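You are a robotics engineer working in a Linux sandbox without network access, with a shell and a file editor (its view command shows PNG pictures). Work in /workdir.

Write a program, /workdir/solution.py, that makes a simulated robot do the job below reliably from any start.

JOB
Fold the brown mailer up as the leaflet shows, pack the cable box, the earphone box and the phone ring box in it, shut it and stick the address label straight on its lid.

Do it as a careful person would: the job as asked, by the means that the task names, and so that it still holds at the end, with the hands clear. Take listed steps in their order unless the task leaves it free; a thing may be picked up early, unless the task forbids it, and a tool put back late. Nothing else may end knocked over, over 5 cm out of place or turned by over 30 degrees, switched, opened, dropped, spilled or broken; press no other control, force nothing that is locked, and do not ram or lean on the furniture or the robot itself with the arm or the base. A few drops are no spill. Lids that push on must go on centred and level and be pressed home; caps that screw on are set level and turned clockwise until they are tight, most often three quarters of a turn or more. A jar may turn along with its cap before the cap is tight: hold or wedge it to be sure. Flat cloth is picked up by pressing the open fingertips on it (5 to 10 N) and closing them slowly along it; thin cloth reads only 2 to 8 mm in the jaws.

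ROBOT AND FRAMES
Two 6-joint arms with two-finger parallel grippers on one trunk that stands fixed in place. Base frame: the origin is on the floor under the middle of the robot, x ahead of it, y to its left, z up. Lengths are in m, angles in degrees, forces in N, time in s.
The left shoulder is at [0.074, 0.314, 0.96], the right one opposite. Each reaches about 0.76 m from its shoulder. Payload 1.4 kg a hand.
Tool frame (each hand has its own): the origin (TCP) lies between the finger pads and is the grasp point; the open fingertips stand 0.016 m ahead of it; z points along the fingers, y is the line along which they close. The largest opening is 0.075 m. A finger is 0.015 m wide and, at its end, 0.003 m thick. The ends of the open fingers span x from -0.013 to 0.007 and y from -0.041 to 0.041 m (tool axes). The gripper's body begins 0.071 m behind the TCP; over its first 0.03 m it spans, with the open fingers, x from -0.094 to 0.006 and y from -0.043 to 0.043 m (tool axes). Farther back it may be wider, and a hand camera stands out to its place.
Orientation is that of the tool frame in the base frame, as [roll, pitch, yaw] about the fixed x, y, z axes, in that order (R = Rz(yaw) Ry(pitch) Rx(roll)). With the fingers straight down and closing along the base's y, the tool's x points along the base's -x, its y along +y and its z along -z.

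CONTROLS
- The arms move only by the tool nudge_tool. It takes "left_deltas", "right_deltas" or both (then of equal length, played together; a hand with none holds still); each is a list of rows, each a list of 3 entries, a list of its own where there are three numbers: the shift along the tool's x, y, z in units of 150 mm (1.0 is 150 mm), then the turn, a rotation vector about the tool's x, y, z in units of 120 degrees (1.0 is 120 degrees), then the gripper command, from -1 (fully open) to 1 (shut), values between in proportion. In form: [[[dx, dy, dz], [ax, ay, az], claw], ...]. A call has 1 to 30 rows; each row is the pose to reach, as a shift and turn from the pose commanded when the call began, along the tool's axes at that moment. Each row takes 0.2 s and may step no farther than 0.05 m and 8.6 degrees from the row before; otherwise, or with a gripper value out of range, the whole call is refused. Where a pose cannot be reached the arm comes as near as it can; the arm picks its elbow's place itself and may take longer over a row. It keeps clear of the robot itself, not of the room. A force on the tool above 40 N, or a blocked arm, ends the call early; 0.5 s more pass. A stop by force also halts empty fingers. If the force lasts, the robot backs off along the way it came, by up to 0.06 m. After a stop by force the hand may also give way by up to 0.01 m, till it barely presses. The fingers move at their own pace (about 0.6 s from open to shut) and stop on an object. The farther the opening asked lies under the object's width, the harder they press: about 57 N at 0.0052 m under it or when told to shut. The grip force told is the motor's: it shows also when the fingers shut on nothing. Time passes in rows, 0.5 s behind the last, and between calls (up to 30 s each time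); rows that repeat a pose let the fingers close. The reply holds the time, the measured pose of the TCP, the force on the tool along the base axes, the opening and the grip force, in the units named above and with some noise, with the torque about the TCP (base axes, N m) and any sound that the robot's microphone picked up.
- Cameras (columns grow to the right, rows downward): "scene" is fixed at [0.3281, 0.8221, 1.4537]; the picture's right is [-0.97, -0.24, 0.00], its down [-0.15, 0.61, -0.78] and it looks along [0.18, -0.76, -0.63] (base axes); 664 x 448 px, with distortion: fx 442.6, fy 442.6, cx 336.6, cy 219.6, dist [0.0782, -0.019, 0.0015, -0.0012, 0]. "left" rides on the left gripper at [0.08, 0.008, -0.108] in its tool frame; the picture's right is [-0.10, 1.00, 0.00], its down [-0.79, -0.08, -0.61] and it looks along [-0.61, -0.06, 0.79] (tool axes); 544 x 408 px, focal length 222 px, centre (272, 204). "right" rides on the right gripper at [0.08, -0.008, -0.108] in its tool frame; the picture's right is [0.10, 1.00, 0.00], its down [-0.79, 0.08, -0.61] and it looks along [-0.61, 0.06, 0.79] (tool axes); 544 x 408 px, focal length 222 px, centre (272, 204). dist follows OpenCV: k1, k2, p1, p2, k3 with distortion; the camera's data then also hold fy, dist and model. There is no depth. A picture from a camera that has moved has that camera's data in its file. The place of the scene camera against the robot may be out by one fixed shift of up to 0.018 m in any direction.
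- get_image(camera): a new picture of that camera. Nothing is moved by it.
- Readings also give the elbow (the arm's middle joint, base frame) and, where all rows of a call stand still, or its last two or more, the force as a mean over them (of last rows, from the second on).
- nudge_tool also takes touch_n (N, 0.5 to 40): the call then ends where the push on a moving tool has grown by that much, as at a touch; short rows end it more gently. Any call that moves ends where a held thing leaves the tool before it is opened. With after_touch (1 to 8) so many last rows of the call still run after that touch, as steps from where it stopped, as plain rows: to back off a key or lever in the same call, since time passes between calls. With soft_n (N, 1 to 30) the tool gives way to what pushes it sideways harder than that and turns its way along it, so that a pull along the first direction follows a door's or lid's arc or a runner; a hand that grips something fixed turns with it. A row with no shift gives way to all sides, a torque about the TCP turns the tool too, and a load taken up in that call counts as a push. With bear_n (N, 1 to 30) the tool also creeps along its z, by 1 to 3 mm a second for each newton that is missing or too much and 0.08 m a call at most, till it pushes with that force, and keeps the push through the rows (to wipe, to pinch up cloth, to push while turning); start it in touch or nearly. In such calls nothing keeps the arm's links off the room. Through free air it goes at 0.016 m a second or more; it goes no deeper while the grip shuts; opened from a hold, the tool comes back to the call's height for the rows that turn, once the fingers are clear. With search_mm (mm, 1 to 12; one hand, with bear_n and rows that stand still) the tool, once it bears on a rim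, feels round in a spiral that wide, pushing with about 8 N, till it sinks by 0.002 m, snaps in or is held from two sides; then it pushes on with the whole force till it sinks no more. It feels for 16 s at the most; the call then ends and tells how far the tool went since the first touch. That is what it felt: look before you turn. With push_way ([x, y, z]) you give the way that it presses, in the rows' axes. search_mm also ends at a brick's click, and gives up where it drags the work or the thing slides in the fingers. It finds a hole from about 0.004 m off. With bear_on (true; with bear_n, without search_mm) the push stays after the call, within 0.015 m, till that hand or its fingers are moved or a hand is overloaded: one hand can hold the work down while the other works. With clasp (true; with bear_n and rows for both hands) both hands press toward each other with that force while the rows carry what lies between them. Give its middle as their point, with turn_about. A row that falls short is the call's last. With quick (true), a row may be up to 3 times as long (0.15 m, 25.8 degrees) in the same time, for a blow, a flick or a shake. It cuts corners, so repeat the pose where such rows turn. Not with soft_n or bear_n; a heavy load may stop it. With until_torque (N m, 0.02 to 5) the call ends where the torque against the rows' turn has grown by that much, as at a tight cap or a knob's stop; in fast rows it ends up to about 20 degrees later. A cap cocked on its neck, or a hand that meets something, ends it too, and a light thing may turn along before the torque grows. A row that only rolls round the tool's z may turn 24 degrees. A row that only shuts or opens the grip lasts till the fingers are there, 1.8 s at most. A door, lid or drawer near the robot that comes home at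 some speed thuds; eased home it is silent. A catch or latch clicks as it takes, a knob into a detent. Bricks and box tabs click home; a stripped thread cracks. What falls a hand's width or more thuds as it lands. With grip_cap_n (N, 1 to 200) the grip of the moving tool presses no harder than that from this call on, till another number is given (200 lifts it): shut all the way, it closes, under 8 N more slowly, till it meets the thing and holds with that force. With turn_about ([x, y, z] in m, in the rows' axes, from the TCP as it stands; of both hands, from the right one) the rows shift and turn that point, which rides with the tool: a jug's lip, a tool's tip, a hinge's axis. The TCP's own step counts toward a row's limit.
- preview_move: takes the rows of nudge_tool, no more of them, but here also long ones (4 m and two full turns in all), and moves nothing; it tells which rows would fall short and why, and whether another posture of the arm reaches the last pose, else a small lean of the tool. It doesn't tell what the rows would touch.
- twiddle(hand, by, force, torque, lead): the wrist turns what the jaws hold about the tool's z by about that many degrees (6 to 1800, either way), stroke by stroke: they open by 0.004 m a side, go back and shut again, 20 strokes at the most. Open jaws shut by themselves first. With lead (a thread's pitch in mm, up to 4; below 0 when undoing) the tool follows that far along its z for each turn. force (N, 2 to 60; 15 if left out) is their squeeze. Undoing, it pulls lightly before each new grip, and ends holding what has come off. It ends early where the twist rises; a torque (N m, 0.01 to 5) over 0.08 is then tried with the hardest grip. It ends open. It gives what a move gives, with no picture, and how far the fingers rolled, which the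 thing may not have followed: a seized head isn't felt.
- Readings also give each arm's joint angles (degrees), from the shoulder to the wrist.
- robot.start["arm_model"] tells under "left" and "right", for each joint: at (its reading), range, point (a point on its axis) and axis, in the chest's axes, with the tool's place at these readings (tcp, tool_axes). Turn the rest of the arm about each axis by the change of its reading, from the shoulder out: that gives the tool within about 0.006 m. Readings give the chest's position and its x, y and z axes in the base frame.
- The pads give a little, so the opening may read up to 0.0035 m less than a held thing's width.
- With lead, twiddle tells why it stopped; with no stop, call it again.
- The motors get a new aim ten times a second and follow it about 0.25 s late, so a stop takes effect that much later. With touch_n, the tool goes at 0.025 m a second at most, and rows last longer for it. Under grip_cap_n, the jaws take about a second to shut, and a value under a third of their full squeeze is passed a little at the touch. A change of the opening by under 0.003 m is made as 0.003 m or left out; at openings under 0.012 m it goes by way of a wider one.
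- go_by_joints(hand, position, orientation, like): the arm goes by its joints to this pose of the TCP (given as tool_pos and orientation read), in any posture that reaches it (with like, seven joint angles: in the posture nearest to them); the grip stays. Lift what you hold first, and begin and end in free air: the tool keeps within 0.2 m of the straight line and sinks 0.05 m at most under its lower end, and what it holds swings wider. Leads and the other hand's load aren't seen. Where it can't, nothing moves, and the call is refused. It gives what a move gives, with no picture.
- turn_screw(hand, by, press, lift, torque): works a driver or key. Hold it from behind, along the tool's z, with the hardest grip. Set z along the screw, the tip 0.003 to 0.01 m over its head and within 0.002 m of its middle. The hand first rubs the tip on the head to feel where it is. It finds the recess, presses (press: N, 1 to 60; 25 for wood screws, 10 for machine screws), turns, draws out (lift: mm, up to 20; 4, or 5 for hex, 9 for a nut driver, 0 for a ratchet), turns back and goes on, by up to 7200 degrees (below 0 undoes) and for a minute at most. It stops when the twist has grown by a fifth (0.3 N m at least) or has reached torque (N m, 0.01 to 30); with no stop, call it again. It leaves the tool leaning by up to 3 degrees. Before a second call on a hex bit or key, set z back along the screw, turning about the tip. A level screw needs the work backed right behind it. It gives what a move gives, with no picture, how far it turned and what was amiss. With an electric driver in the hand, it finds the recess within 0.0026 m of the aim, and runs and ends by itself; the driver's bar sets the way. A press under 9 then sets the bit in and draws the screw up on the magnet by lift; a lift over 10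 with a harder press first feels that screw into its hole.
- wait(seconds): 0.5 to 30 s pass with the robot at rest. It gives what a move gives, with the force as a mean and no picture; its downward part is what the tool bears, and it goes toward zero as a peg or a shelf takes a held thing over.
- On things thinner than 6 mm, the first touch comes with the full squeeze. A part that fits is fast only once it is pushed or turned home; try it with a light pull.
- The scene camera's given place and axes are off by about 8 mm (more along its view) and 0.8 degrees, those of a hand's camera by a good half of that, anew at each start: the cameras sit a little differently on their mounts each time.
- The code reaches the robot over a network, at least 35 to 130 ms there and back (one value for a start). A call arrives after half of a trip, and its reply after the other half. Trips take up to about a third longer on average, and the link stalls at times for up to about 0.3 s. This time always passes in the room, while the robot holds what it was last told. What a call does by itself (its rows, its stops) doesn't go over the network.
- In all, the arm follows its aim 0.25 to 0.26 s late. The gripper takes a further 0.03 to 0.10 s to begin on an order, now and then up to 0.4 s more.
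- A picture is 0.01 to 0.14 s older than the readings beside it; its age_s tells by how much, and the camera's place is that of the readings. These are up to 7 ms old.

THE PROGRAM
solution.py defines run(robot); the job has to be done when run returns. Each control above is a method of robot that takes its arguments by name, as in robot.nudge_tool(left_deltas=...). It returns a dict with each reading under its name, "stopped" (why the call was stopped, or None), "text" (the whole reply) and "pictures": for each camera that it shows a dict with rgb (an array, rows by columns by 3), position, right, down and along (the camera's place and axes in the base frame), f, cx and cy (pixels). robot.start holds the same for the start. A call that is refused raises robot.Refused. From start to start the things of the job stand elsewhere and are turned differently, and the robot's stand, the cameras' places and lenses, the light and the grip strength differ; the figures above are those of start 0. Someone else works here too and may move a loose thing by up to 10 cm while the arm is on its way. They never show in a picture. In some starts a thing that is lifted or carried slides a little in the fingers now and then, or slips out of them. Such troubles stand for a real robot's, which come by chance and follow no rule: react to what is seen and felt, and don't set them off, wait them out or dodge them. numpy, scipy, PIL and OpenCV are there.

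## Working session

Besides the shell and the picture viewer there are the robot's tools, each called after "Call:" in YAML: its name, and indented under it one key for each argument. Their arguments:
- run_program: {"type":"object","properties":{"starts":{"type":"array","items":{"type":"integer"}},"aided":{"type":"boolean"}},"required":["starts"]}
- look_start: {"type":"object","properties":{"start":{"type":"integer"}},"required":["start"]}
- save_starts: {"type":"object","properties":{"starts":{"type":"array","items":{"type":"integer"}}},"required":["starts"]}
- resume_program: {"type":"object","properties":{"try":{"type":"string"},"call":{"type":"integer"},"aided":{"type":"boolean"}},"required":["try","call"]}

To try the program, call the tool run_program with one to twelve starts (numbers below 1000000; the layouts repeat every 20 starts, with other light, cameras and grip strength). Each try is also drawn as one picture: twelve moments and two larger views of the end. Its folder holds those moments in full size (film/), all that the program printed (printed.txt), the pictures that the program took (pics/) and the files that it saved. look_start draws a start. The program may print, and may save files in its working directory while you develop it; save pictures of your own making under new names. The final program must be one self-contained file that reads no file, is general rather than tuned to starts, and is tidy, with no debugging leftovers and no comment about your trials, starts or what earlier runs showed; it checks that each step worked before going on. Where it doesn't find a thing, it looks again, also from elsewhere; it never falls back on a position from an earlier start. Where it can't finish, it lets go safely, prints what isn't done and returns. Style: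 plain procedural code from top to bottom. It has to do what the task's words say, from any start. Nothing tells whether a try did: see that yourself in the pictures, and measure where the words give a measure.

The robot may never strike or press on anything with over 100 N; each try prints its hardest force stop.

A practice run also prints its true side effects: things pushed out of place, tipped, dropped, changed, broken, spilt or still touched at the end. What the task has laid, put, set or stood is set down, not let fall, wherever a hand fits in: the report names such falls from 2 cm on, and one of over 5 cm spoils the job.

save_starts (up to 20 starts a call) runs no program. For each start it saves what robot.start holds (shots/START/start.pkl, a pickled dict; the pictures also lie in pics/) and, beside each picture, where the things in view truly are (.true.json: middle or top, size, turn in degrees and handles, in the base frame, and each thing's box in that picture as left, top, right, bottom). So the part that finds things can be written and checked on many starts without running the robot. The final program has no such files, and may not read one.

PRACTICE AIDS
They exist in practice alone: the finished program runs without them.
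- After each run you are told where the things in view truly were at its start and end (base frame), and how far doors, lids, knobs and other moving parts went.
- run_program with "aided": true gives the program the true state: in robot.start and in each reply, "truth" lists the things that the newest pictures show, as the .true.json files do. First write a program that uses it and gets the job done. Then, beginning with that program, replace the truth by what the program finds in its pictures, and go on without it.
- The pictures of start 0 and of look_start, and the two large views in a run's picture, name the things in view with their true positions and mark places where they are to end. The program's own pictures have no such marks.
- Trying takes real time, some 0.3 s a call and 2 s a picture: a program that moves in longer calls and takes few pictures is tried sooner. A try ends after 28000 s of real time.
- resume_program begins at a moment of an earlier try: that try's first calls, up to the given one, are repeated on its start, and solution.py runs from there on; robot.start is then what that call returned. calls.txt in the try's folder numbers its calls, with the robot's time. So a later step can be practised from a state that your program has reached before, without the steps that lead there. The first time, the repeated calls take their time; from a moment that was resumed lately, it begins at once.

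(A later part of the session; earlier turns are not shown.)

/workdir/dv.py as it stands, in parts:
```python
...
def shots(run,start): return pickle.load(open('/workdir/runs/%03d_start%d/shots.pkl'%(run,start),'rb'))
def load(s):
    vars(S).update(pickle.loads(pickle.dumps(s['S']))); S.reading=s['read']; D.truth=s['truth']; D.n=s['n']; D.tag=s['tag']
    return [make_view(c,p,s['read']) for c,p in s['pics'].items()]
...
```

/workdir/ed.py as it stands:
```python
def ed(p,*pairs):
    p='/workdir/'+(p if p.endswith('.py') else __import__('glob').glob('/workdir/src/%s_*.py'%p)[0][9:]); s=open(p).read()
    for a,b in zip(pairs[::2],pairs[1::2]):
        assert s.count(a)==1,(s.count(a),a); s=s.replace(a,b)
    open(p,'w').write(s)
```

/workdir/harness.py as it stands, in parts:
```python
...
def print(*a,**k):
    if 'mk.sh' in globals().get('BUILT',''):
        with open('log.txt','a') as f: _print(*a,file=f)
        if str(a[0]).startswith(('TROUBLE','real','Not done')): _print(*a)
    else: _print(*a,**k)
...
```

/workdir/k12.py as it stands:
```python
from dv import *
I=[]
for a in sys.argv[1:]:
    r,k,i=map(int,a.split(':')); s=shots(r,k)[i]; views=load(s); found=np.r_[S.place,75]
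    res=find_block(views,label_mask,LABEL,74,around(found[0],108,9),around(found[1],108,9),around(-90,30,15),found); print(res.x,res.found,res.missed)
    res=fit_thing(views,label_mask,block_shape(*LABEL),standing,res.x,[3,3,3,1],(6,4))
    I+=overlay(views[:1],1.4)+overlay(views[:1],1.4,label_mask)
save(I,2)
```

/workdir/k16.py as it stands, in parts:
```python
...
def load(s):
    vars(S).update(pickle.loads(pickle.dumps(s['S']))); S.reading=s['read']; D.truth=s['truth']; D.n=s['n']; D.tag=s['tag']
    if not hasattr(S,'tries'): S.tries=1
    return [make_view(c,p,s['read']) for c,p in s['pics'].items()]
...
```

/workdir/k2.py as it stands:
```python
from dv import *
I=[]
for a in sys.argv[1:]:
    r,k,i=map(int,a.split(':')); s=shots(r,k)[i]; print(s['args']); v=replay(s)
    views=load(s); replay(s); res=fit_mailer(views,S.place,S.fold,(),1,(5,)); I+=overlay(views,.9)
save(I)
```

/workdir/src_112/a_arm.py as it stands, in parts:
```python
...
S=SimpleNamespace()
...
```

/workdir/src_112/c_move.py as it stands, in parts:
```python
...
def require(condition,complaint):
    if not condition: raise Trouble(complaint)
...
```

```bash
cd /workdir && cat src/f_walls.py | sed -n 33,241p
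```

```text
    place=best(itertools.product(xs,ys,yaws),margins); work_at(*now)
    return np.array(place,float)
def is_shut(): return S.fold['lid']+S.fold['back']>175
def drag(goal):
    """Slide the flat or the shut mailer toward a place under two fingers."""
    start=S.place; spots=[(60,0,61)] if is_shut() else[(100,10,3)]+[(100,75,3),(100,165,3)]*int(S.fold['back']<4)
    def margins(option):
        (x,y,z),heading,pitch=option; found=[]
        for place in(goal,start):
            work_at(*place); aims={h:aim(h,(x*s,y,z),hand(heading*s,pitch),force=-8*Z) for h,s in SIDE.items()}
            found+=room('left',aims['left'],0,[],[{}])+room('right',aims['right'],0,[arm_blocks('left',*aims['left'].pose,0)],[{}])
        return found
    (x,y,z),heading,pitch=best(itertools.product(spots,(20,45,70,95),(10,20,30)),margins); work_at(*start)
    def both(height,**push): return {h:[aim(h,(x*s,y,z+height),hand(heading*s,pitch),0,**push)] for h,s in SIDE.items()}
    move(both(87),step=40); look()
    if np.linalg.norm(S.place-start)>8: return
    move(both(9),step=40); move(both(0,force=-8*Z),step=4)
    start=S.place; poses={h:where(h) for h in HANDS}; paths={h:[] for h in HANDS}; t=np.linspace(1/8,1,8)[:,None]; points=sheet(S.fold)
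    routes=[start+(goal-start)*t**power+detour*np.sin(np.pi*t**.5)*Y for detour in(0,-35,35) for power in itertools.product((1,.5,2),repeat=3)]
    for place in best(routes,lambda route:[min(clearance(points,place),15) for place in route]):
        last=S.place; work_at(*place)
        for h,(p,R) in poses.items():
            way=8*(np.r_[place[:2]-last[:2],0]+(rot(Z,place[2])-rot(Z,last[2]))@p)@work_frame()[1]
            paths[h].append(aim(h,p,R,force=4.5*way/(np.linalg.norm(way)+3)-8*Z))
    move(paths,step=12); move({h:[aim(h,where(h)[0]+up*Z,where(h)[1]) for up in(3,100)] for h in HANDS},step=25); look()
def slide(goal):
    for _ in range(5):
        if(abs(S.place-goal)<(8,8,3)).all(): break
        drag(goal)
    require((abs(S.place-goal)<(15,15,6)).all(),'the mailer does not lie square'); park(*HANDS)
def carry(h,goal):
    S.box_place=goal; go(h,holding(h,{'up':6})); work_at(*goal); go(h,holding(h,{'up':6}),holding(h,{},-2*Z),step=15); look()
def shift_box(goal):
    """Carry the open box to a place by its front wall."""
    h='right' if S.load else 'left'; S.box_place=goal
    if(abs(S.place-goal)>(14,20,6)).any(): park(OTHER[h]); take_wall(h); carry(h,goal)
    free_wall(h); park(*HANDS); look()
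def put_back():
    """Take the mailer to the place where it is worked on, if it has strayed from there."""
    flat=S.fold['front']<35; goal=S.flat_place if flat else S.box_place
    if goal is None or S.grips or S.fold['rock'] or(abs(S.place-goal)<(26,26,9)).all(): return
    dbg(print('   put back',S.place.round(),goal))
    if flat or is_shut(): park(*HANDS); slide(goal)
    elif S.fold['lid']<25: shift_box(goal)
def square_up():
    def hardest(): return [('right',goal) for goal in(aim('right',(88,228,2),hand(0,17,50)),aim('right',(50,228,10),hand(0,25,8),60),under_flap(136,1),over_flap(30,220))]
    S.flat_place=clear_place(range(335,270,-10),range(-120,120,10),(-90,-100,-110),{},hardest); slide(S.flat_place)
"## Back and front walls"
def lifted(angle):
    """The folds when the flap is pushed up and the back wall follows."""
    return {'back':angle,'lid':min(9,.55*angle),'flap':0}
def under_flap(angle,push):
    return touch('right','flap',(45,228),lifted(angle) if push else{'back':angle},hand(0,np.clip(20-angle/5,-5,20),50),push,drag=-push*X)
def lift_flap():
    """Raise the flap off the table by the friction of one finger against its edge."""
    h,tip,squeeze='right',fingertip(-1,60),-5.5*X
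    if S.fold['back']>5: return
    def at_edge(angle,pitch,force,lift=0,level=1.5):
        p=on('flap',72.5,228,fold=lifted(angle))
        return aim(h,p+(level-1.5)*Z,hand(0,pitch+min(angle,22),8),60,tip,force+lift*unit(np.cross(X,p-[0,51.5,1.5])))
    pitch=best(range(10,31,5),lambda pitch:room(h,at_edge(0,pitch,squeeze),60)[:1]+[60-pitch]); R=hand(0,pitch,8)
    pin('left',[(x,38,75) for x in(-45,-65,-90)],30,-squeeze[:2]/2,[at_edge(angle,pitch,squeeze) for angle in(0,30)],[lifted(30)],-500,60,[0])
    go(h,aim(h,(80,228,55),R,60,tip),step=40); look(); trim=settle(h,np.array([80,228,12.]),R,60,tip)*[1,1,0]
    go(h,aim(h,trim+[80,228,-4],R,60,tip),step=4); edge=np.array([72.5,228,where(h,tip)[0][2]]); give=compliance(h,edge,R,tip)[2]
    go(h,aim(h,edge,R,60,tip,squeeze-Z*(give@squeeze+3)/give[2]),step=8); go(h,at_edge(0,pitch,squeeze,0,edge[2]),step=5)
    go(h,*[at_edge(angle,pitch,squeeze,.5,edge[2]) for angle in range(5,31,5)],step=25); rest(10)
    go(h,at_edge(30,pitch,5*X)); unpin('left'); go(h,aim(h,(170,205,110),hand(0,17,50),0)); look({'back':9,'lid':0},{'back':0})
    require(S.fold['back']>5,'the flap did not come up')
def push_flap():
    """Reach under the flap and push it up."""
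    if S.fold['back']>28: return
    lift_flap(); h='right'; angle=S.fold['back']; p=on('flap',0,228)*[1,1,0]+2*Z; R=hand(0,20-angle/5,50); go(h,aim(h,p+[100,0,70],R,0))
    pin('left',[(-58,y,56) for y in(0,-5)],21,(0,1),[under_flap(a,1) for a in(50,78)],[lifted(80)])
    go(h,aim(h,p+88*X,R),aim(h,p+48*X,R),step=12); go(h,*[under_flap(a,1) for a in np.linspace(angle+12,78,6)],step=25); rest(10)
    go(h,*[under_flap(a,0) for a in(60,45,28)],step=22); unpin('left'); look({'back':40},{'back':angle})
    require(S.fold['back']>28,'the back wall did not come up')
def pin_side(path,folds): pin('left',[(-175,5,75),(-190,5,75),(-194,13,56)],23,(0,.5),path,[lifted(angle) for angle in(90,110,125,137)]+folds,headings=[90])
def fold_back():
    if S.fold['back']>66: return
    h='right'; angle=S.fold['back']; pin_side([under_flap(136,1)],[])
    start=under_flap(angle-20,0); right=work_frame()[1][:,0]
    if where(h)[0][0]>100: go(h,offset(start,100*right+70*Z),offset(start,80*right+4*Z))
    go(h,start); go(h,*[under_flap(a,1) for a in np.linspace(angle,136,7)]); rest(15)
    go(h,*[under_flap(a,0) for a in(115,90,62)],step=25); p,R=where(h); go(h,aim(h,p+70*X,R)); unpin('left'); park('left')
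    look({'back':78},{'back':angle}); require(S.fold['back']>66,'the back wall does not stand')
def over_flap(angle,spot,away=0):
    return touch('right','flap',(0,spot),{'back':angle,'lid':0},hand(0,np.interp(angle,(35,85),(28,18)),20),0,60,away=away,face=-1)
def rock():
    """Tip the mailer onto its back wall, so that the front wall sticks up."""
    h='right'; angle=S.fold['back']+.7*S.fold['lid']
    go(h,aim(h,(120,-20,225),hand(0,14,25),60),over_flap(angle+8,262,35),over_flap(angle+8,241,5))
    go(h,*[over_flap(a,np.interp(a,(30,angle),(220,238))) for a in np.linspace(angle,30,6)],step=12)
    go(h,aim(h,where(h)[0]+[60,0,100],hand(0,28,25)),aim(h,(150,0,250),hand(60,20))); look({'rock':angle-6},{'rock':0})
    require(S.fold['rock']>55,'the mailer did not tip over')
def fold_front():
    """Hold the front wall and bring the base down again, which folds the wall."""
    h='right'
    if S.fold['front']>35 and not S.fold['rock']: return
    if S.fold['rock']<55: rock()
    take_wall(h); go(h,holding(h,{'rock':58}),step=15); start=S.place; S.box_place=clear_place((392,385),range(-120,120,10),(-90,-100),{'rock':0,'front':100},lambda:[(h,under_flap(130,1)),*side_aims('left')]); path=[]
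    for tilt,angle,t,push in((50,14,0,3),(42,30,0,4),(34,45,.1,3.5),(24,60,.4,2.5),(12,78,.75,2),(0,100,1,1.5)):
        work_at(*start+t*(S.box_place-start)); path.append(holding(h,{'rock':tilt,'front':angle},-push*rot(-X,tilt)@Z))
    go(h,*path,step=12); rest(3); S.fold['rock']=0; look({'front':100},{'rock':75,'front':-20})
    require(S.fold['front']>75,'the front wall did not fold')
def press_back():
    """Crease the back wall far over, so that it stands upright afterward."""
    h='right'; angle=S.fold['back']-10; R=hand(30,0,30)
    down=[touch(h,name,(30,spot),{'back':a},R,push,drag=-.4*push*rot(X,a)@Y) for name,spot,a,push in(('flap',228,128,1),('lid',180,129,1),('lid',135,130,1.2),('back',90,131,2))]
    go(h,aim(h,(160,20,170),hand(0,15,40),0),aim(h,on('flap',45,228,fold={'back':angle})+[70,8,0],hand(0,10,50)),under_flap(angle,0))
    go(h,*[under_flap(a,1) for a in np.linspace(angle+12,120,5)]); go(h,*down,step=15)
    go(h,*[touch(h,'back',(30,96),{'back':a},R,push) for a,push in((140,6),(150,14),(156,22))],step=8); rest(25)
    go(h,*down[::-1],*[under_flap(a,0) for a in(115,95,80)],step=25); p,R=where(h); go(h,aim(h,p+80*X,R))
    look({'back':98,'lid':3,'front':49,'left back ear':-44,'right back ear':-44},{'left back ear':-15,'right back ear':-15})
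    go(h,aim(h,p+[140,0,20],R),aim(h,(175,-20,170),hand(0,15,40)))
def press_walls():
    pin_side([under_flap(130,1),wall_grip('right',0)],[lifted(155)])
    if S.grips: free_wall('right'); look({'front':S.fold['front']})
    if S.fold['back']<89: press_back()
    unpin('left'); go('left',aim('left',(-150,-20,150),hand(-45,25))); look({'front':S.fold['front']})
    require(S.fold['back']>87 and S.fold['front']>38,'the front and back walls do not stand')
"## Side walls"
"# How a hand is turned as it sweeps an ear in, as (ear's angle, heading, pitch, lean)."
EAR_SWEEPS={'back':np.array([(-44,0,5,48),(0,0,8,48),(45,10,32,45),(90,28,32,45),(130,15,38,42),(160,0,38,40)]),'front':np.array([(0,-30,15,30),(45,-18,28,33),(90,0,30,28),(140,0,26,14)])}
def side_aims(h):
    s=SIDE[h]
    return [(h,aim(h,p,R)) for p,R in(((225*s,-8,15),hand(0,10,48*s)),((125*s,100,60),hand(0,5,48*s)),((80*s,106,25),hand(0,5,48*s)),((125*s,-60,35),hand(30*s,15,30*s)))]+[(h,aim(h,(85*s,-5,20),hand(0,33),10,force=-20*Z))]
def steady(h,front):
    """Hold the front wall with this hand alone, at the given angle."""
    take_wall(h); free_wall(OTHER[h]); go(h,holding(h,{'front':front},-2*Z)); S.fold['front']=front
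def fold_ear(h,end):
    """Sweep an ear far inward with one finger, which is steered so that it does not slide toward the hinge."""
    s=SIDE[h]; name='%s %s ear'%(h,end); sweep=EAR_SWEEPS[end]; spot=(114*s,75 if end=='back' else -81)
    def R(a):
        heading,pitch,lean=[np.interp(a,sweep[:,0],column) for column in sweep.T[1:]]
        return hand(-heading*s,pitch,lean*s)
    def ear(a,push,away=0): return touch(h,name,spot,{name:a},R(a),push,away=away)
    go(h,aim(h,on(name,*spot)+[85*s,0,70],R(S.fold[name]),0),step=25); look(); angle=S.fold[name]
    start=ear(angle,0,12); go(h,offset(start,35*Z),start,step=25); trim=np.zeros(3)
    for a in[*np.arange(angle+10,166,14),166,166]:
        goal=ear(a,np.interp(a,(90,160),(2,4))); go(h,offset(goal,trim),step=12); across=work_frame()[1]@frames_at({name:a})[name][0][:,2]
        trim+=.6*(goal.pose[0]-true_pose(h)[0]); trim=np.clip(trim-(trim@across)*across,-20,20)
    rest(10)
    go(h,*[ear(a,0) for a in(130,100,75)],step=15); p,R=where(h); go(h,aim(h,p+[45*s,-15,70],R)); look({name:100,'back':80},{name:angle},{name:angle,'back':S.fold['back']},{name:60})
def fold_ears(h):
    steady(OTHER[h],82 if h=='left' else 90)
    if h=='right': park(h); carry('left',clear_place((385,378),range(0,190,10),(-90,-100),{},lambda:side_aims(h)))
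    for end in('back','front'):
        name='%s %s ear'%(h,end)
        for _ in range(2):
            if S.fold[name]<80: fold_ear(h,end)
        require(S.fold[name]>=80,'the %s does not stay in'%name)
def crease_side(h):
    """Roll the box toward a side wall, which the table then bends up."""
    o,s,name=OTHER[h],SIDE[h],h+' outer'; front=82 if h=='left' else 90
    if S.fold[name]>12: return
    park(h); steady(o,front)
    go(o,*[holding(o,{'roll':a*s},-1.5*Z) for a in(10,20,30,40)],step=12); rest(10)
    go(o,*[holding(o,{'roll':a*s,'front':front if a else 91},-2*Z) for a in(28,15,0)],step=15); S.fold['front']=90
    go(h,aim(h,(225*s,-8,115),hand(0,10,48*s),0),step=40); look({name:22},{name:3})
    require(S.fold[name]>12,'the %s side did not come up'%h)
def lift_side(h):
    """Stand a side wall up from below, and turn its inner wall over the ears with the finger that is farther in."""
    s,outer,top,inner=SIDE[h],h+' outer',h+' top',h+' inner'; angle=S.fold[outer]; x,_,z=on(inner,187*s,-8)
    def R(a): return hand(0,np.interp(a,(20,70),(10,33)),s*np.interp(a,(20,90),(48,20)))
    go(h,*[aim(h,(x+out*s,-8,height),R(angle),0) for out,height in((42,z+90),(42,max(z-22,6)),(0,max(z-22,6)))],step=25)
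    stages=[(a,0) for a in np.linspace(angle+8,55,4)]+[(61,14),(67,25),(73,36),(78,46),(83,56),(88,66)]
    go(h,*[touch(h,inner,(187*s,-8),{outer:a},R(a),1,width,fingertip(s,width)) for a,width in stages],step=15)
    go(h,*[touch(h,inner,(187*s,-5),{outer:90,top:.7*a,inner:.3*a},R(90),2.5,66,fingertip(s,66)) for a in(10,25,40,60,80,95)],step=10)
def right_side(h):
    """Stand up a side wall that has sprung open after it was rolled, with the finger that is farther out."""
    s,outer=SIDE[h],h+' outer'; tip=fingertip(-s,66); angle=S.fold[outer]
    def R(a): return hand(0,np.interp(a,(20,70),(10,33)),48*s)
    def wall(a,push): return touch(h,outer,(130*s,-5),{outer:a},R(a),push,66,tip)
    go(h,*[aim(h,(x*s,-5,z),R(angle),66,tip) for x,z in((130,120),(185,90),(165,42))],wall(angle-12,0),step=25)
    go(h,*[wall(a,3) for a in np.linspace(angle,96,5)],step=12)
def pinch_side(h):
    """Press the inner wall down between the ears and the inner finger."""
    s=SIDE[h]; down=((55,55,41,4),(62,48,32,5),(63,38,29,5))
    go(h,*[aim(h,(x*s,-5,z),hand(0,33,s*np.interp(z,(25,52),(0,20))),width,fingertip(s,width),(-s,0,-push)) for x,z,width,push in down for _ in range(2)],step=6)
def seat_tabs(h):
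    """Slide down the double wall with a closing pinch, lightly and then firmly, until its tabs click into the base.

    Where the tabs stick on the base and keep the pinch open, leaning the hand outward draws them up.
    """
    s,R=SIDE[h],hand(0,33); light=[(23,34,4),(18,29,4),(13.5,24,4),(9.5,20,5),(9.5,18,9),(9.5,15,14)]
    firm=[(20,20,0),(20,36,0),(0,34,0),(0,30,6),(0,24,16),(0,18,24),(0,18,0)]
    for width,z,push in light+2*firm:
        span=width or 9; go(h,*[aim(h,((90-span/2)*s,-5,z),R,width,force=-push*Z)]*(2 if width else 3),grip_cap_n=200 if width else 12)
        if width<14 and opening(h)>span+2: go(h,*[aim(h,where(h)[0],hand(0,33,8*s))]*2)
        dbg(print('   pinch %.1f %.1f %.0f'%(width,opening(h),S.reading[h+'_finger_force']),where(h)[0].round()) if width<10 else 0)
        if S.clicked and width<10: break
    p=where(h)[0]; go(h,aim(h,p,R)); go(h,*[aim(h,p,R,40)]*2,grip_cap_n=200); go(h,aim(h,(80*s,-15,90),hand(0,28,10*s)))
def press_side(h):
    s=SIDE[h]; R=hand(0,25,45*s); go(h,aim(h,(76*s,-10,75),R,0))
    for push in(3,8): go(h,aim(h,(76*s,-10,54),R,force=-push*Z),step=6); rest(1)
    go(h,aim(h,(90*s,-10,90),R))
def roll_side(h):
    """Roll a side wall over the ears until its tabs lock in the base, and press it home."""
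    s,names=SIDE[h],[h+' '+name for name in('outer','top','inner','back ear','front ear')]; steady(OTHER[h],90)
    locked,*loose=[dict(zip(names,angles)) for angles in((90,84,95,90,90),(52,48,65,90,90),(50,25,73,90,90),(15,80,10,103,103),(45,5,5,103,103))]
    expected,pressed={name:S.fold[name] for name in names},False
    for turn in range(8):
        look(expected,*loose); expected=locked; outer,top,inner=[S.fold[name] for name in names[:3]]; stands=outer>82 and top+inner>130
        if turn==7 or stands and pressed and S.clicked: break
        if not stands: S.clicked=False; (lift_side if top+inner<45 else right_side)(h); pinch_side(h); seat_tabs(h)
        elif pressed: go(h,*[aim(h,(85*s,-5,z),hand(0,33),24) for z in(90,90,40)],step=15); seat_tabs(h)
        else: press_side(h)
        pressed=stands and not pressed
    require(stands,'the %s side wall did not lock'%h); S.locked|=locked
```

```bash
cd /workdir && cat > k17.py <<'EOF'
import pickle,numpy as np
F,A=pickle.load(open('old.pkl','rb')); _,B=pickle.load(open('new.pkl','rb'))
print(len(A),len(B))
ea=[];eb=[]
for k in A:
    a,b=A[k],B[k]; d=b[4]-a[4]
    if a[3]!=b[3] or abs(d[:3]).max()>3 or abs(d[3:]).max()>6:
        print(k,a[0],'%d/%d %d/%d'%(a[1],a[2],b[1],b[2]),d[:3].round(),[(n,round(a[4][3+i]),round(b[4][3+i]),a[5].get(n)) for i,n in enumerate(F) if abs(d[3+i])>6])
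    ea.append(a[2]/a[1]); eb.append(b[2]/b[1])
print(np.percentile(ea,[50,90,99,100]),np.percentile(eb,[50,90,99,100]))
print(sorted([(round(B[k][2]/B[k][1],2),k,B[k][0]) for k in B])[-12:])
EOF
python3 k17.py; grep -n "fold_ear" runs/112_start317/trace.txt | tail -42; sed -n '/== 11/,/== 14/p' runs/112_start317/log.txt
```

```text
694 694
('112_start317', 73) look<hold_lid<fold_flap 126/44 113/1 [0. 1. 0.] []
('112_start317', 76) look<hold_lid<fold_flap 130/42 98/1 [ 0.  1. -0.] [('front', 88, 94, 90.5)]
('112_start317', 79) look<hold_lid<fold_flap 101/50 108/1 [-0.  0. -0.] []
[0.02539708 0.08621795 0.24375251 0.4950495 ] [0.02272727 0.07170481 0.21585476 0.28409091]
[(np.float64(0.2), ('112_start308', 80), 'look<fold_wing'), (np.float64(0.2), ('112_start308', 81), 'look<fold_wing'), (np.float64(0.2), ('112_start308', 82), 'look<fold_wing'), (np.float64(0.2), ('112_start317', 15), 'look<push_flap'), (np.float64(0.22), ('112_start207', 82), 'look<fold_wing'), (np.float64(0.22), ('112_start301', 84), 'look<fold_wing'), (np.float64(0.22), ('112_start301', 86), 'look<fold_wing'), (np.float64(0.24), ('112_start310', 84), 'look<fold_wing'), (np.float64(0.25), ('112_start310', 83), 'look<fold_wing'), (np.float64(0.25), ('112_start317', 18), 'look<rock<fold_front'), (np.float64(0.26), ('112_start305', 80), 'look<fold_wing'), (np.float64(0.28), ('112_start310', 85), 'look<fold_wing')]
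126:313 fold_ear:777 l [-141  -46  101] F[0 2 0] w0.0 r [ 43 -61  41] F[3 0 5] w2.6
172:421 fold_ear:771 l [-45 -51  36] F[ 1 -1  0] w2.6 r [195  69  93] F[ 1 -3  0] w0.0
173:426 fold_ear:772 l [-45 -51  36] F[0 0 0] w2.6 r [ 80 102  26] F[-1  2 -1] w0.0
174:428 fold_ear:774 l [-45 -51  35] F[0 0 0] w2.6 r [100  76  15] F[-1  1  0] w0.0
175:430 fold_ear:774 l [-45 -51  35] F[0 0 1] w2.6 r [111  65  21] F[-1  3 -1] w0.0
176:432 fold_ear:774 l [-45 -51  35] F[0 0 0] w2.6 r [116  54  24] F[0 1 0] w0.0
177:434 fold_ear:774 l [-45 -51  35] F[0 0 1] w2.6 r [117  47  26] F[-1  2 -1] w0.0
178:436 fold_ear:774 l [-45 -51  35] F[1 0 0] w2.6 r [114  40  26] F[-1  2 -1] w0.0
179:438 fold_ear:774 l [-45 -51  35] F[0 0 0] w2.6 r [110  35  27] F[0 1 0] w0.0
180:440 fold_ear:774 l [-45 -51  35] F[ 1 -1  1] w2.6 r [105  31  28] F[1 2 0] w0.0
181:442 fold_ear:774 l [-45 -52  35] F[0 0 0] w2.6 r [100  28  28] F[ 1 -1  1] w0.0
182:444 fold_ear:774 l [-45 -52  35] F[0 0 1] w2.6 r [95 25 29] F[ 2  1 -1] w0.0
183:446 fold_ear:774 l [-45 -52  35] F[0 0 2] w2.6 r [87 23 31] F[1 0 0] w0.0
184:448 fold_ear:774 l [-45 -52  35] F[-1  0  1] w2.6 r [78 25 31] F[1 0 1] w0.0
185:450 fold_ear:774 l [-45 -52  35] F[ 0 -1  0] w2.6 r [67 30 33] F[ 2 -1  1] w0.0
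186:452 fold_ear:774 l [-45 -50  35] F[-1  0  1] w2.6 r [59 35 29] F[ 1 -1  2] w0.0
187:454 fold_ear:774 l [-45 -47  35] F[0 1 1] w2.6 r [59 46 30] F[ 1 -2  1] w0.0
188:456 fold_ear:774 l [-46 -45  36] F[-1  1  1] w2.6 r [57 56 27] F[ 0 -3  0] w0.0
189:458 fold_ear:774 l [-45 -45  36] F[0 2 1] w2.6 r [56 57 26] F[ 3 -3  1] w0.0
190:460 fold_ear:774 l [-45 -44  36] F[-1  0  0] w2.6 r [56 57 26] F[ 1 -2  1] w0.0
191:461 fold_ear:776 l [-46 -44  36] F[0 0 0] w2.6 r [55 57 26] F[ 0 -2  1] w0.0
192:464 fold_ear:777 l [-46 -46  36] F[0 0 1] w2.6 r [102  25  22] F[0 1 0] w0.0
193:466 fold_ear:777 l [-46 -46  35] F[1 0 1] w2.6 r [146   9  91] F[-2  0 -1] w0.0
194:471 fold_ear:771 l [-46 -51  36] F[1 0 0] w2.6 r [199 -54 101] F[ 1 -2  0] w0.0
195:476 fold_ear:772 l [-45 -51  36] F[-1  0  1] w2.6 r [113 -84  35] F[0 1 0] w0.0
196:478 fold_ear:774 l [-45 -51  36] F[-1  1  1] w2.6 r [113 -58  36] F[ 0 -2  0] w0.0
197:480 fold_ear:774 l [-45 -51  35] F[ 0  2 -1] w2.6 r [109 -46  34] F[ 0 -1  0] w0.0
198:482 fold_ear:774 l [-45 -51  35] F[1 0 0] w2.6 r [107 -36  31] F[-1  0  1] w0.0
199:484 fold_ear:774 l [-46 -51  35] F[0 2 1] w2.6 r [109 -24  27] F[ 2 -1  0] w0.0
200:486 fold_ear:774 l [-45 -51  35] F[0 1 1] w2.6 r [100 -25  25] F[ 1  0 -1] w0.0
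201:488 fold_ear:774 l [-46 -51  35] F[-1  0  1] w2.6 r [ 95 -26  27] F[ 1  0 -1] w0.0
202:490 fold_ear:774 l [-46 -51  35] F[0 1 1] w2.6 r [ 91 -25  28] F[ 3 -1  0] w0.0
203:492 fold_ear:774 l [-46 -51  35] F[-1  0  1] w2.6 r [ 86 -25  29] F[ 4 -2  0] w0.0
204:494 fold_ear:774 l [-46 -51  35] F[-2  0  1] w2.6 r [ 82 -26  30] F[ 2  0 -1] w0.0
205:496 fold_ear:774 l [-46 -51  35] F[-4  0  1] w2.6 r [ 84 -27  29] F[ 5 -1  1] w0.0
206:498 fold_ear:774 l [-48 -51  35] F[-3  1  2] w2.6 r [ 83 -28  28] F[ 9 -2  4] w0.0
207:500 fold_ear:774 l [-48 -51  35] F[-5  0  1] w2.6 r [ 82 -28  28] F[ 8 -1  4] w0.0
208:502 fold_ear:774 l [-48 -51  35] F[-5  0  2] w2.6 r [ 82 -28  29] F[8 1 5] w0.0
209:504 fold_ear:774 l [-48 -51  35] F[-5  1  3] w2.6 r [ 81 -28  29] F[10  1  4] w0.0
210:505 fold_ear:776 l [-49 -52  35] F[-5  0  1] w2.6 r [ 81 -29  29] F[7 2 3] w0.0
211:508 fold_ear:777 l [-48 -53  35] F[-1  0 -1] w2.6 r [ 97 -26  27] F[-1  1 -1] w0.0
212:510 fold_ear:777 l [-48 -53  35] F[-1  0  1] w2.6 r [140 -40  95] F[-2  1  0] w0.0
== 11 fold_ears right call 397 t 424
  38 carry 106/3 [379 149 -90] e [5 1 0] 
   peek 40 fold_ear [388 152 -89] z752 tilt 1 rbe=172
  41 fold_ear 99/8 [386 152 -89] e [6 0 0] rbe=103(+1) 
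   peek 43 fold_ear [385 157 -89] z752 tilt 0 rfe=122
  44 fold_ear 123/3 [383 155 -89] e [ 7 -1  0] rfe=74(+17) 
== 12 crease_side right call 514 t 520
   peek 45 crease_side [376 126 -89] z807 tilt 38 ro=37
  46 crease_side 121/5 [385 153 -90] e [6 0 0] ro=15(+0) 
== 13 roll_side right call 530 t 545
  47 roll_side 127/7 [385 153 -90] e [7 0 0] rfe=76(+9) 
   stop stopped in row 9 (right hand): the held thing left the tool; the comma
   stop stopped in row 2 (right hand): the held thing left the tool; the comma
   pinch 9.5 9.1 20 [84. -9. 19.]
   stop stopped in row 1 (right hand): the held thing left the tool; the comma
   heard click
   pinch 9.5 9.9 0 [ 85. -10.  12.]
  48 roll_side 62/4 [387 154 -90] e [6 0 0] rbe=90(+0) rfe=89(+1) ro=90(+2) rt=81(+5) ri=98(-5) 
  49 roll_side 83/2 [384 150 -91] e [7 0 0] rt=88(-7) ri=91(+3) 
== 14 ready_box call 588 t 594
```

```bash
cd /workdir && python3 k2.py 112:310:85 112:305:80 112:301:86
```

```text
{'expected': {}, 'others': ()}
  -1 fold_wing 88/25 [366  28 -92] e [4 1 0] front=91(-1) back=90(+2) flap=56(+0) lo=90(+0) lt=83(+0) li=96(-2) lw=172(+3) ro=90(+1) rt=90(-7) ri=89(+6) rw=172(+3) 
  -1 fold_wing 88/25 [366  28 -92] e [4 1 0] 
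{'expected': {}, 'others': ()}
  -1 fold_wing 93/24 [377  23 -92] e [0 2 1] lw=1(-3) 
  -1 fold_wing 93/24 [377  23 -92] e [0 2 1] 
{'expected': {}, 'others': ()}
  -1 fold_wing 120/27 [373  28 -92] e [ 7 -3 -1] lt=88(-4) li=91(+4) lw=172(+3) 
  -1 fold_wing 120/27 [373  28 -92] e [ 7 -3 -1] 
```

View /workdir/v/a.png

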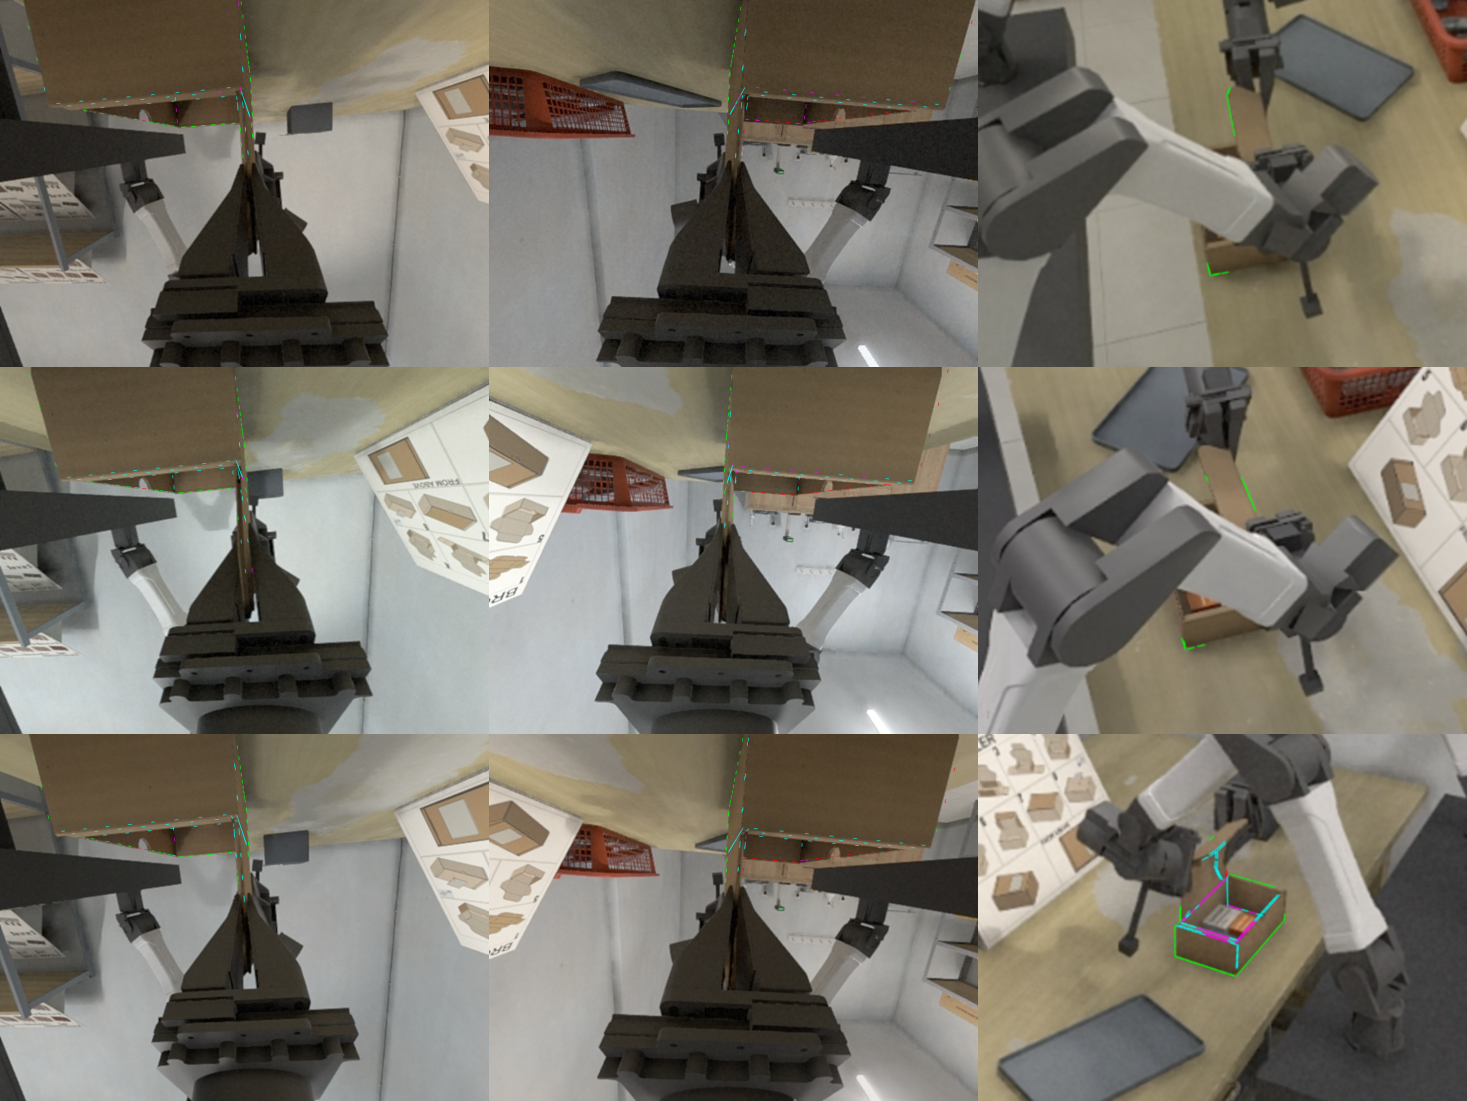

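```bash
cd /workdir && python3 - <<'EOF'
from ed import ed
ed('b',"def adopt(result):",'''def passable(result):
    """Whether the best fit to be had will do; a background of the thing's own colour hides some of its outline."""
    return result.found>=6 and result.missed<(.25+.15*S.tries)*result.found
def adopt(result):''')
ed('d',"require(result.good,'the mailer was not seen clearly')","require(passable(result),'the mailer was not seen clearly')")
ed('h',"require(result.good,'the label was not seen from close by')","require(passable(result),'the label was not seen from close by')",
 "require(result.good and(abs(result.x-wanted)<(15,15,8,5)).all()","require(passable(result) and(abs(result.x-wanted)<(15,15,8,5)).all()")
ed('f',"require(S.fold[name]>=80,'the %s does not stay in'%name)","require(S.fold[name]>68,'the %s does not stay in'%name)")
ed('i',"""    for tries in range(1,4):
        try:
            if tries>1:""","""    for tries in range(1,4):
        S.tries=tries
        try:
            if tries>1:""","vars(S).update(robot=robot,reading=robot.start,","vars(S).update(robot=robot,reading=robot.start,tries=1,")
EOF
sed -n 80,140p harness.py; cat mk.sh sm.sh; sed -n 1,15p src/f_walls.py
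```

```text
        a=pickle.load(open(f,'rb'))[0]['aims']
        return sum(np.linalg.norm(a[h].pose[0]-read_pose(h,robot.start)[0]) for h in HANDS)
    fs=[f for f in glob.glob('/workdir/st/n_*.pkl') if abs(float(f.split('_')[1])-robot.start['clock'])<.26]
    f=min(fs,key=lambda f:abs(float(f.split('_')[1])-robot.start['clock'])*100+off(f)); st,D.n,k,D.truth=pickle.load(open(f,'rb')); vars(S).update(st); S.stirred=dict(S.stirred) if isinstance(S.stirred,dict) else {}; print('resumed',f)
    return k
def dev_run(robot,last=99,retry=False):
    first=restore(robot); t0=time.time(); last=last if last>=0 else first-last-1
    try:
        for k,(step,*a) in enumerate(STEPS):
            if first<=k<=last: checkpoint(k,' '.join([step.__name__,*a])); attempt(step,*a) if retry else step(*a)
        checkpoint(min(last+1,len(STEPS)),'end')
    except Trouble as e: print('TROUBLE',D.step,e,[f.name for f in traceback.extract_tb(e.__traceback__)][1:5]); pictures(*CAMERAS); give_up()
    finally: pickle.dump(D.shots,open('shots.pkl','wb')); print('real %.0f s, began %s'%(time.time()-t0,time.strftime('%H:%M:%S',time.gmtime(t0))))
#!/bin/bash
# usage: mk.sh "args of dev_run" [override.py]
cd /workdir; mkdir -p snap; n=snap/$(date +%d%H%M%S).py; cat src/[a-z]_*.py harness.py $2 > $n; if [ -z "$2" ]; then echo "BUILT='mk.sh'" >> $n; fi; echo "def run(robot): dev_run(robot,$1)" >> $n; cp $n solution.py; python3 -c "import ast;ast.parse(open('solution.py').read())"
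#!/bin/bash
# summary of a batch
for d in runs/$1_start*; do echo -n "${d#runs/}: "; grep -hE "try [0-9]|label off|put back|did not get|edged|stop .*limit|tilt [0-9]+$" $d/log.txt | sed -E 's/ +/ /g' | cut -c1-${2:-90} | tr '\n' ';' | cut -c1-${3:-600}; echo; done | grep .
"## Getting ready"
def calibrate():
    """Learn the cameras' and joints' errors from the fingers and from the flat mailer."""
    park(*HANDS,width=75); views=pictures(*CAMERAS)
    for view in views[:2]:
        first=S.robot.start['pictures'][view.camera]['rgb']
        S.mounts[view.camera]=find_mount(view.camera,view.picture|{'rgb':np.maximum(view.picture['rgb'],first)})
    for view in views: learn_wood(view)
    result=locate('mailer','right',lambda more:find_blank(views+more[:1])); adopt(result); work_at(*result.x[:3])
    for spot,heading,pitch,lean in(((150,-20,130),30,15,0),((170,50,120),75,35,0),((140,20,110),0,12,35)):
        place=S.place; work_at(np.clip(place[0],330,400),place[1],-90)
        aims={h:[aim(h,np.multiply(spot,(s,1,1)),hand(heading*s,pitch,lean*s))] for h,s in SIDE.items()}
        work_at(*place); move(aims,step=45); look()
    park(*HANDS)
def note_obstacle(name,frames,*span): S.obstacles[name]=blocks(span,origin=frames[1][0],R=frames[0][0])
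```

```bash
cd /workdir && sed -i 's/^def load(s):/def load(s):\n    S.tries=1/' dv.py && python3 k2.py 112:310:85 | tail -1 && python3 k12.py 112:305:92 && cp -r src src_113 && python3 build.py && cp solution.py snap/final_b.py && wc -l solution.py && python3 -m pyflakes solution.py 2>&1 | head; grep -n "dbg\|truth\|pickle\|open(" solution.py | head; cat rr.sh
```

```text
  -1 fold_wing 88/25 [366  28 -92] e [4 1 0] 
[ 409.9 -405.1  -87.9   75. ] 23 3
unused set() lines 2177 longest 120
2177 solution.py
python3.13: No module named pyflakes
#!/bin/bash
cd /workdir; export OMP_NUM_THREADS=1 OPENBLAS_NUM_THREADS=1
python3 reh.py $1 0 1 2 3 4 5 6 7 8 9 $2 $3 > r1.txt & python3 reh.py $1 10 11 12 13 14 15 16 17 18 19 $2 $3 > r2.txt; wait; cat r1.txt r2.txt | cut -c1-200 | grep -v "^   .*: $"
```

Call:
run_program:
  starts: [400,402,405,407,409,411,412,413,416,417,418,419]

```text
start 400: the program ran to its end; ended at 890 s after 986 calls; force stops 0; side effects: none; picture: runs/113_start400/film.png
truly, at the start (base frame, m): brown mailer middle [0.441, 0.009, 0.751], turned -123.0 degrees; cable box middle [0.463, 0.318, 0.762], turned 149.0 degrees; brown mailer inside top [0.445, 0.007, 0.753], turned -123.0 degrees; earphone box middle [0.507, 0.383, 0.762], turned 141.0 degrees; phone ring box middle [0.55, 0.448, 0.762], turned 152.0 degrees; address label middle [0.511, -0.315, 0.825], turned -90.0 degrees; brown mailer left front ear middle [0.433, 0.142, 0.751], turned to -0.0 degrees (shut 90.0, open 0.0); picking tray middle [0.507, 0.383, 0.757], turned 146.0 degrees; brown mailer left inner wall middle [0.54, 0.161, 0.751], turned to -0.0 degrees (shut 90.0, open 0.0); brown mailer left wall top middle [0.523, 0.135, 0.751], turned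 to -0.0 degrees (shut 90.0, open 0.0); brown mailer left outer wall middle [0.505, 0.108, 0.751], turned to -0.0 degrees (shut 90.0, open 0.0); brown mailer front wall middle [0.374, 0.052, 0.751], turned to 0.0 degrees (shut 90.0, open 0.0); label feeder middle [0.555, -0.315, 0.787], turned -90.0 degrees; left drawer of the table middle [0.498, 0.31, 0.655], slid to 0.0 (shut 0.0, open 0.31); brown mailer right inner wall middle [0.343, -0.143, 0.751], turned to 0.0 degrees (shut 90.0, open 0.0); brown mailer right wall top middle [0.36, -0.117, 0.751], turned to -0.0 degrees (shut 90.0, open 0.0)
truly, at the end (base frame, m): address label middle [0.407, 0.035, 0.809], turned -101.0 degrees; brown mailer left wall top middle [0.418, 0.136, 0.81], turned to 88.1 degrees (shut 90.0, open 0.0); brown mailer left outer wall middle [0.419, 0.139, 0.781], turned to 89.5 degrees (shut 90.0, open 0.0); brown mailer left inner wall middle [0.417, 0.132, 0.782], turned to 91.1 degrees (shut 90.0, open 0.0); brown mailer left lid wing middle [0.417, 0.123, 0.787], turned to 103.3 degrees (shut 90.0, open 0.0); picking tray middle [0.508, 0.385, 0.757], turned 147.0 degrees; brown mailer front wall middle [0.352, 0.061, 0.78], turned to 89.3 degrees (shut 90.0, open 0.0); label feeder middle [0.555, -0.315, 0.787], turned -90.0 degrees; brown mailer lid middle [0.403, 0.052, 0.807], turned to 91.5 degrees (shut 90.0, open 0.0); brown mailer right wall top middle [0.388, -0.032, 0.81], turned to 88.9 degrees (shut 90.0, open 0.0); brown mailer right outer wall middle [0.387, -0.035, 0.781], turned to 89.5 degrees (shut 90.0, open 0.0); brown mailer right inner wall middle [0.389, -0.028, 0.781], turned to 90.4 degrees (shut 90.0, open 0.0); brown mailer right lid wing middle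 [0.391, -0.019, 0.787], turned to 103.2 degrees (shut 90.0, open 0.0); brown mailer back wall middle [0.453, 0.043, 0.781], turned to 91.2 degrees (shut 90.0, open 0.0); left drawer of the table middle [0.498, 0.31, 0.655], slid to 0.0 (shut 0.0, open 0.31); right drawer of the table middle [0.498, -0.29, 0.655], slid to 0.0 (shut 0.0, open 0.31)
truly, parts that move: brown mailer left front ear turns from 90 (shut) to 0 (open) degrees: -0 at the start, -0 to 172 on the way, 89.4 at the end; brown mailer left inner wall turns from 90 (shut) to 0 (open) degrees: -0 at the start, -0 to 105.8 on the way, 91.1 at the end; brown mailer left wall top turns from 90 (shut) to 0 (open) degrees: -0 at the start, -0.1 to 91.3 on the way, 88.1 at the end; brown mailer left outer wall turns from 90 (shut) to 0 (open) degrees: -0 at the start, -3.3 to 90.8 on the way, 89.5 at the end; brown mailer front wall turns from 90 (shut) to 0 (open) degrees: 0 at the start, 0 to 96.6 on the way, 89.3 at the end; left drawer of the table slides from 0 (shut) to 310 (open) mm: 0 at the start, 0 to 0 on the way, 0 at the end; brown mailer right inner wall turns from 90 (shut) to 0 (open) degrees: 0 at the start, 0 to 108.8 on the way, 90.4 at the end; brown mailer right wall top turns from 90 (shut) to 0 (open) degrees: -0 at the start, -0.1 to 98.1 on the way, 88.9 at the end
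The mailer is folded, packed, shut and labelled.

start 402: the program ran to its end; ended at 918 s after 978 calls; force stops 0; side effects: none; picture: runs/113_start402/film.png
truly, at the start (base frame, m): brown mailer middle [0.359, 0.029, 0.751], turned -118.0 degrees; cable box middle [0.357, 0.289, 0.762], turned 142.0 degrees; brown mailer inside top [0.362, 0.027, 0.753], turned -118.0 degrees; earphone box middle [0.408, 0.349, 0.762], turned 134.0 degrees; phone ring box middle [0.459, 0.408, 0.762], turned 145.0 degrees; address label middle [0.461, -0.365, 0.825], turned -90.0 degrees; label feeder middle [0.505, -0.365, 0.787], turned -90.0 degrees; brown mailer left front ear middle [0.338, 0.161, 0.751], turned to -0.0 degrees (shut 90.0, open 0.0); picking tray middle [0.408, 0.349, 0.757], turned 139.0 degrees; brown mailer left inner wall middle [0.443, 0.19, 0.751], turned to -0.0 degrees (shut 90.0, open 0.0); brown mailer left wall top middle [0.428, 0.162, 0.751], turned to -0.0 degrees (shut 90.0, open 0.0); brown mailer left outer wall middle [0.413, 0.133, 0.751], turned to -0.0 degrees (shut 90.0, open 0.0); brown mailer front wall middle [0.288, 0.066, 0.751], turned to 0.0 degrees (shut 90.0, open 0.0); brown mailer right inner wall middle [0.275, -0.132, 0.751], turned to -0.0 degrees (shut 90.0, open 0.0); right drawer of the table middle [0.448, -0.34, 0.655], slid to 0.0 (shut 0.0, open 0.31); brown mailer left back ear middle [0.478, 0.088, 0.751], turned to 0.0 degrees (shut 90.0, open 0.0)
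truly, at the end (base frame, m): address label middle [0.394, 0.039, 0.809], turned -103.0 degrees; picking tray middle [0.409, 0.361, 0.757], turned 138.0 degrees; brown mailer left wall top middle [0.41, 0.136, 0.81], turned to 83.4 degrees (shut 90.0, open 0.0); label feeder middle [0.505, -0.365, 0.787], turned -90.0 degrees; brown mailer left outer wall middle [0.41, 0.139, 0.781], turned to 89.6 degrees (shut 90.0, open 0.0); brown mailer left inner wall middle [0.409, 0.132, 0.782], turned to 95.9 degrees (shut 90.0, open 0.0); brown mailer left lid wing middle [0.408, 0.123, 0.787], turned to 103.3 degrees (shut 90.0, open 0.0); brown mailer front wall middle [0.342, 0.063, 0.78], turned to 89.3 degrees (shut 90.0, open 0.0); brown mailer tuck flap middle [0.345, 0.062, 0.779], turned to 88.0 degrees (shut 90.0, open 0.0); brown mailer lid middle [0.393, 0.053, 0.807], turned to 91.5 degrees (shut 90.0, open 0.0); brown mailer right wall top middle [0.375, -0.031, 0.81], turned to 90.0 degrees (shut 90.0, open 0.0); brown mailer right outer wall middle [0.375, -0.034, 0.781], turned to 89.5 degrees (shut 90.0, open 0.0); brown mailer right inner wall middle [0.376, -0.027, 0.781], turned to 89.3 degrees (shut 90.0, open 0.0); right drawer of the table middle [0.448, -0.34, 0.655], slid to 0.0 (shut 0.0, open 0.31); brown mailer right lid wing middle [0.379, -0.018, 0.787], turned to 103.2 degrees (shut 90.0, open 0.0); left drawer of the table middle [0.448, 0.26, 0.655], slid to 0.0 (shut 0.0, open 0.31)
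truly, parts that move: brown mailer left front ear turns from 90 (shut) to 0 (open) degrees: -0 at the start, -0 to 172 on the way, 89.4 at the end; brown mailer left inner wall turns from 90 (shut) to 0 (open) degrees: -0 at the start, -0.6 to 110.3 on the way, 95.9 at the end; brown mailer left wall top turns from 90 (shut) to 0 (open) degrees: -0 at the start, -0.9 to 84.9 on the way, 83.4 at the end; brown mailer left outer wall turns from 90 (shut) to 0 (open) degrees: -0 at the start, -5.2 to 90.8 on the way, 89.6 at the end; brown mailer front wall turns from 90 (shut) to 0 (open) degrees: 0 at the start, 0 to 97.4 on the way, 89.3 at the end; brown mailer right inner wall turns from 90 (shut) to 0 (open) degrees: -0 at the start, -0.1 to 108 on the way, 89.3 at the end; right drawer of the table slides from 0 (shut) to 310 (open) mm: 0 at the start, 0 to 0 on the way, 0 at the end; brown mailer left back ear turns from 90 (shut) to 0 (open) degrees: 0 at the start, -44.1 to 172 on the way, 89.5 at the end
The mailer is folded, packed, shut and labelled.

start 405: the program ran to its end; ended at 866 s after 964 calls; force stops 0; side effects: none; picture: runs/113_start405/film.png
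truly, at the start (base frame, m): brown mailer middle [0.36, -0.032, 0.751], turned -121.0 degrees; cable box middle [0.485, 0.416, 0.762], turned -43.0 degrees; brown mailer inside top [0.364, -0.034, 0.753], turned -121.0 degrees; earphone box middle [0.429, 0.361, 0.762], turned -51.0 degrees; phone ring box middle [0.373, 0.307, 0.762], turned -40.0 degrees; address label middle [0.408, -0.407, 0.825], turned -89.0 degrees; brown mailer right front ear middle [0.237, -0.082, 0.751], turned to -0.0 degrees (shut 90.0, open 0.0); brown mailer front wall middle [0.292, 0.01, 0.751], turned to 0.0 degrees (shut 90.0, open 0.0); brown mailer right outer wall middle [0.299, -0.132, 0.751], turned to -0.0 degrees (shut 90.0, open 0.0); brown mailer left front ear middle [0.349, 0.101, 0.751], turned to -0.0 degrees (shut 90.0, open 0.0); brown mailer right wall top middle [0.283, -0.16, 0.751], turned to -0.0 degrees (shut 90.0, open 0.0); brown mailer right inner wall middle [0.266, -0.187, 0.751], turned to -0.0 degrees (shut 90.0, open 0.0); brown mailer left inner wall middle [0.455, 0.123, 0.751], turned to -0.0 degrees (shut 90.0, open 0.0); brown mailer left wall top middle [0.438, 0.096, 0.751], turned to -0.0 degrees (shut 90.0, open 0.0); brown mailer right back ear middle [0.372, -0.165, 0.751], turned to 0.0 degrees (shut 90.0, open 0.0); brown mailer left outer wall middle [0.422, 0.069, 0.751], turned to -0.0 degrees (shut 90.0, open 0.0)
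truly, at the end (base frame, m): brown mailer middle [0.408, 0.031, 0.751], turned -97.0 degrees; address label middle [0.408, 0.017, 0.809], turned -98.0 degrees; picking tray middle [0.429, 0.361, 0.757], turned -46.0 degrees; label feeder middle [0.452, -0.406, 0.787], turned -89.0 degrees; brown mailer left wall top middle [0.419, 0.116, 0.809], turned to 90.7 degrees (shut 90.0, open 0.0); brown mailer left outer wall middle [0.419, 0.119, 0.781], turned to 89.5 degrees (shut 90.0, open 0.0); brown mailer left inner wall middle [0.418, 0.112, 0.781], turned to 88.6 degrees (shut 90.0, open 0.0); brown mailer left lid wing middle [0.418, 0.103, 0.787], turned to 103.3 degrees (shut 90.0, open 0.0); brown mailer right wall top middle [0.398, -0.053, 0.809], turned to 91.4 degrees (shut 90.0, open 0.0); brown mailer front wall middle [0.357, 0.038, 0.78], turned to 89.3 degrees (shut 90.0, open 0.0); brown mailer tuck flap middle [0.36, 0.037, 0.779], turned to 88.0 degrees (shut 90.0, open 0.0); brown mailer right outer wall middle [0.397, -0.057, 0.781], turned to 89.5 degrees (shut 90.0, open 0.0); brown mailer lid middle [0.409, 0.031, 0.807], turned to 91.5 degrees (shut 90.0, open 0.0); brown mailer right inner wall middle [0.398, -0.05, 0.781], turned to 87.9 degrees (shut 90.0, open 0.0); brown mailer back wall middle [0.459, 0.025, 0.781], turned to 91.2 degrees (shut 90.0, open 0.0)
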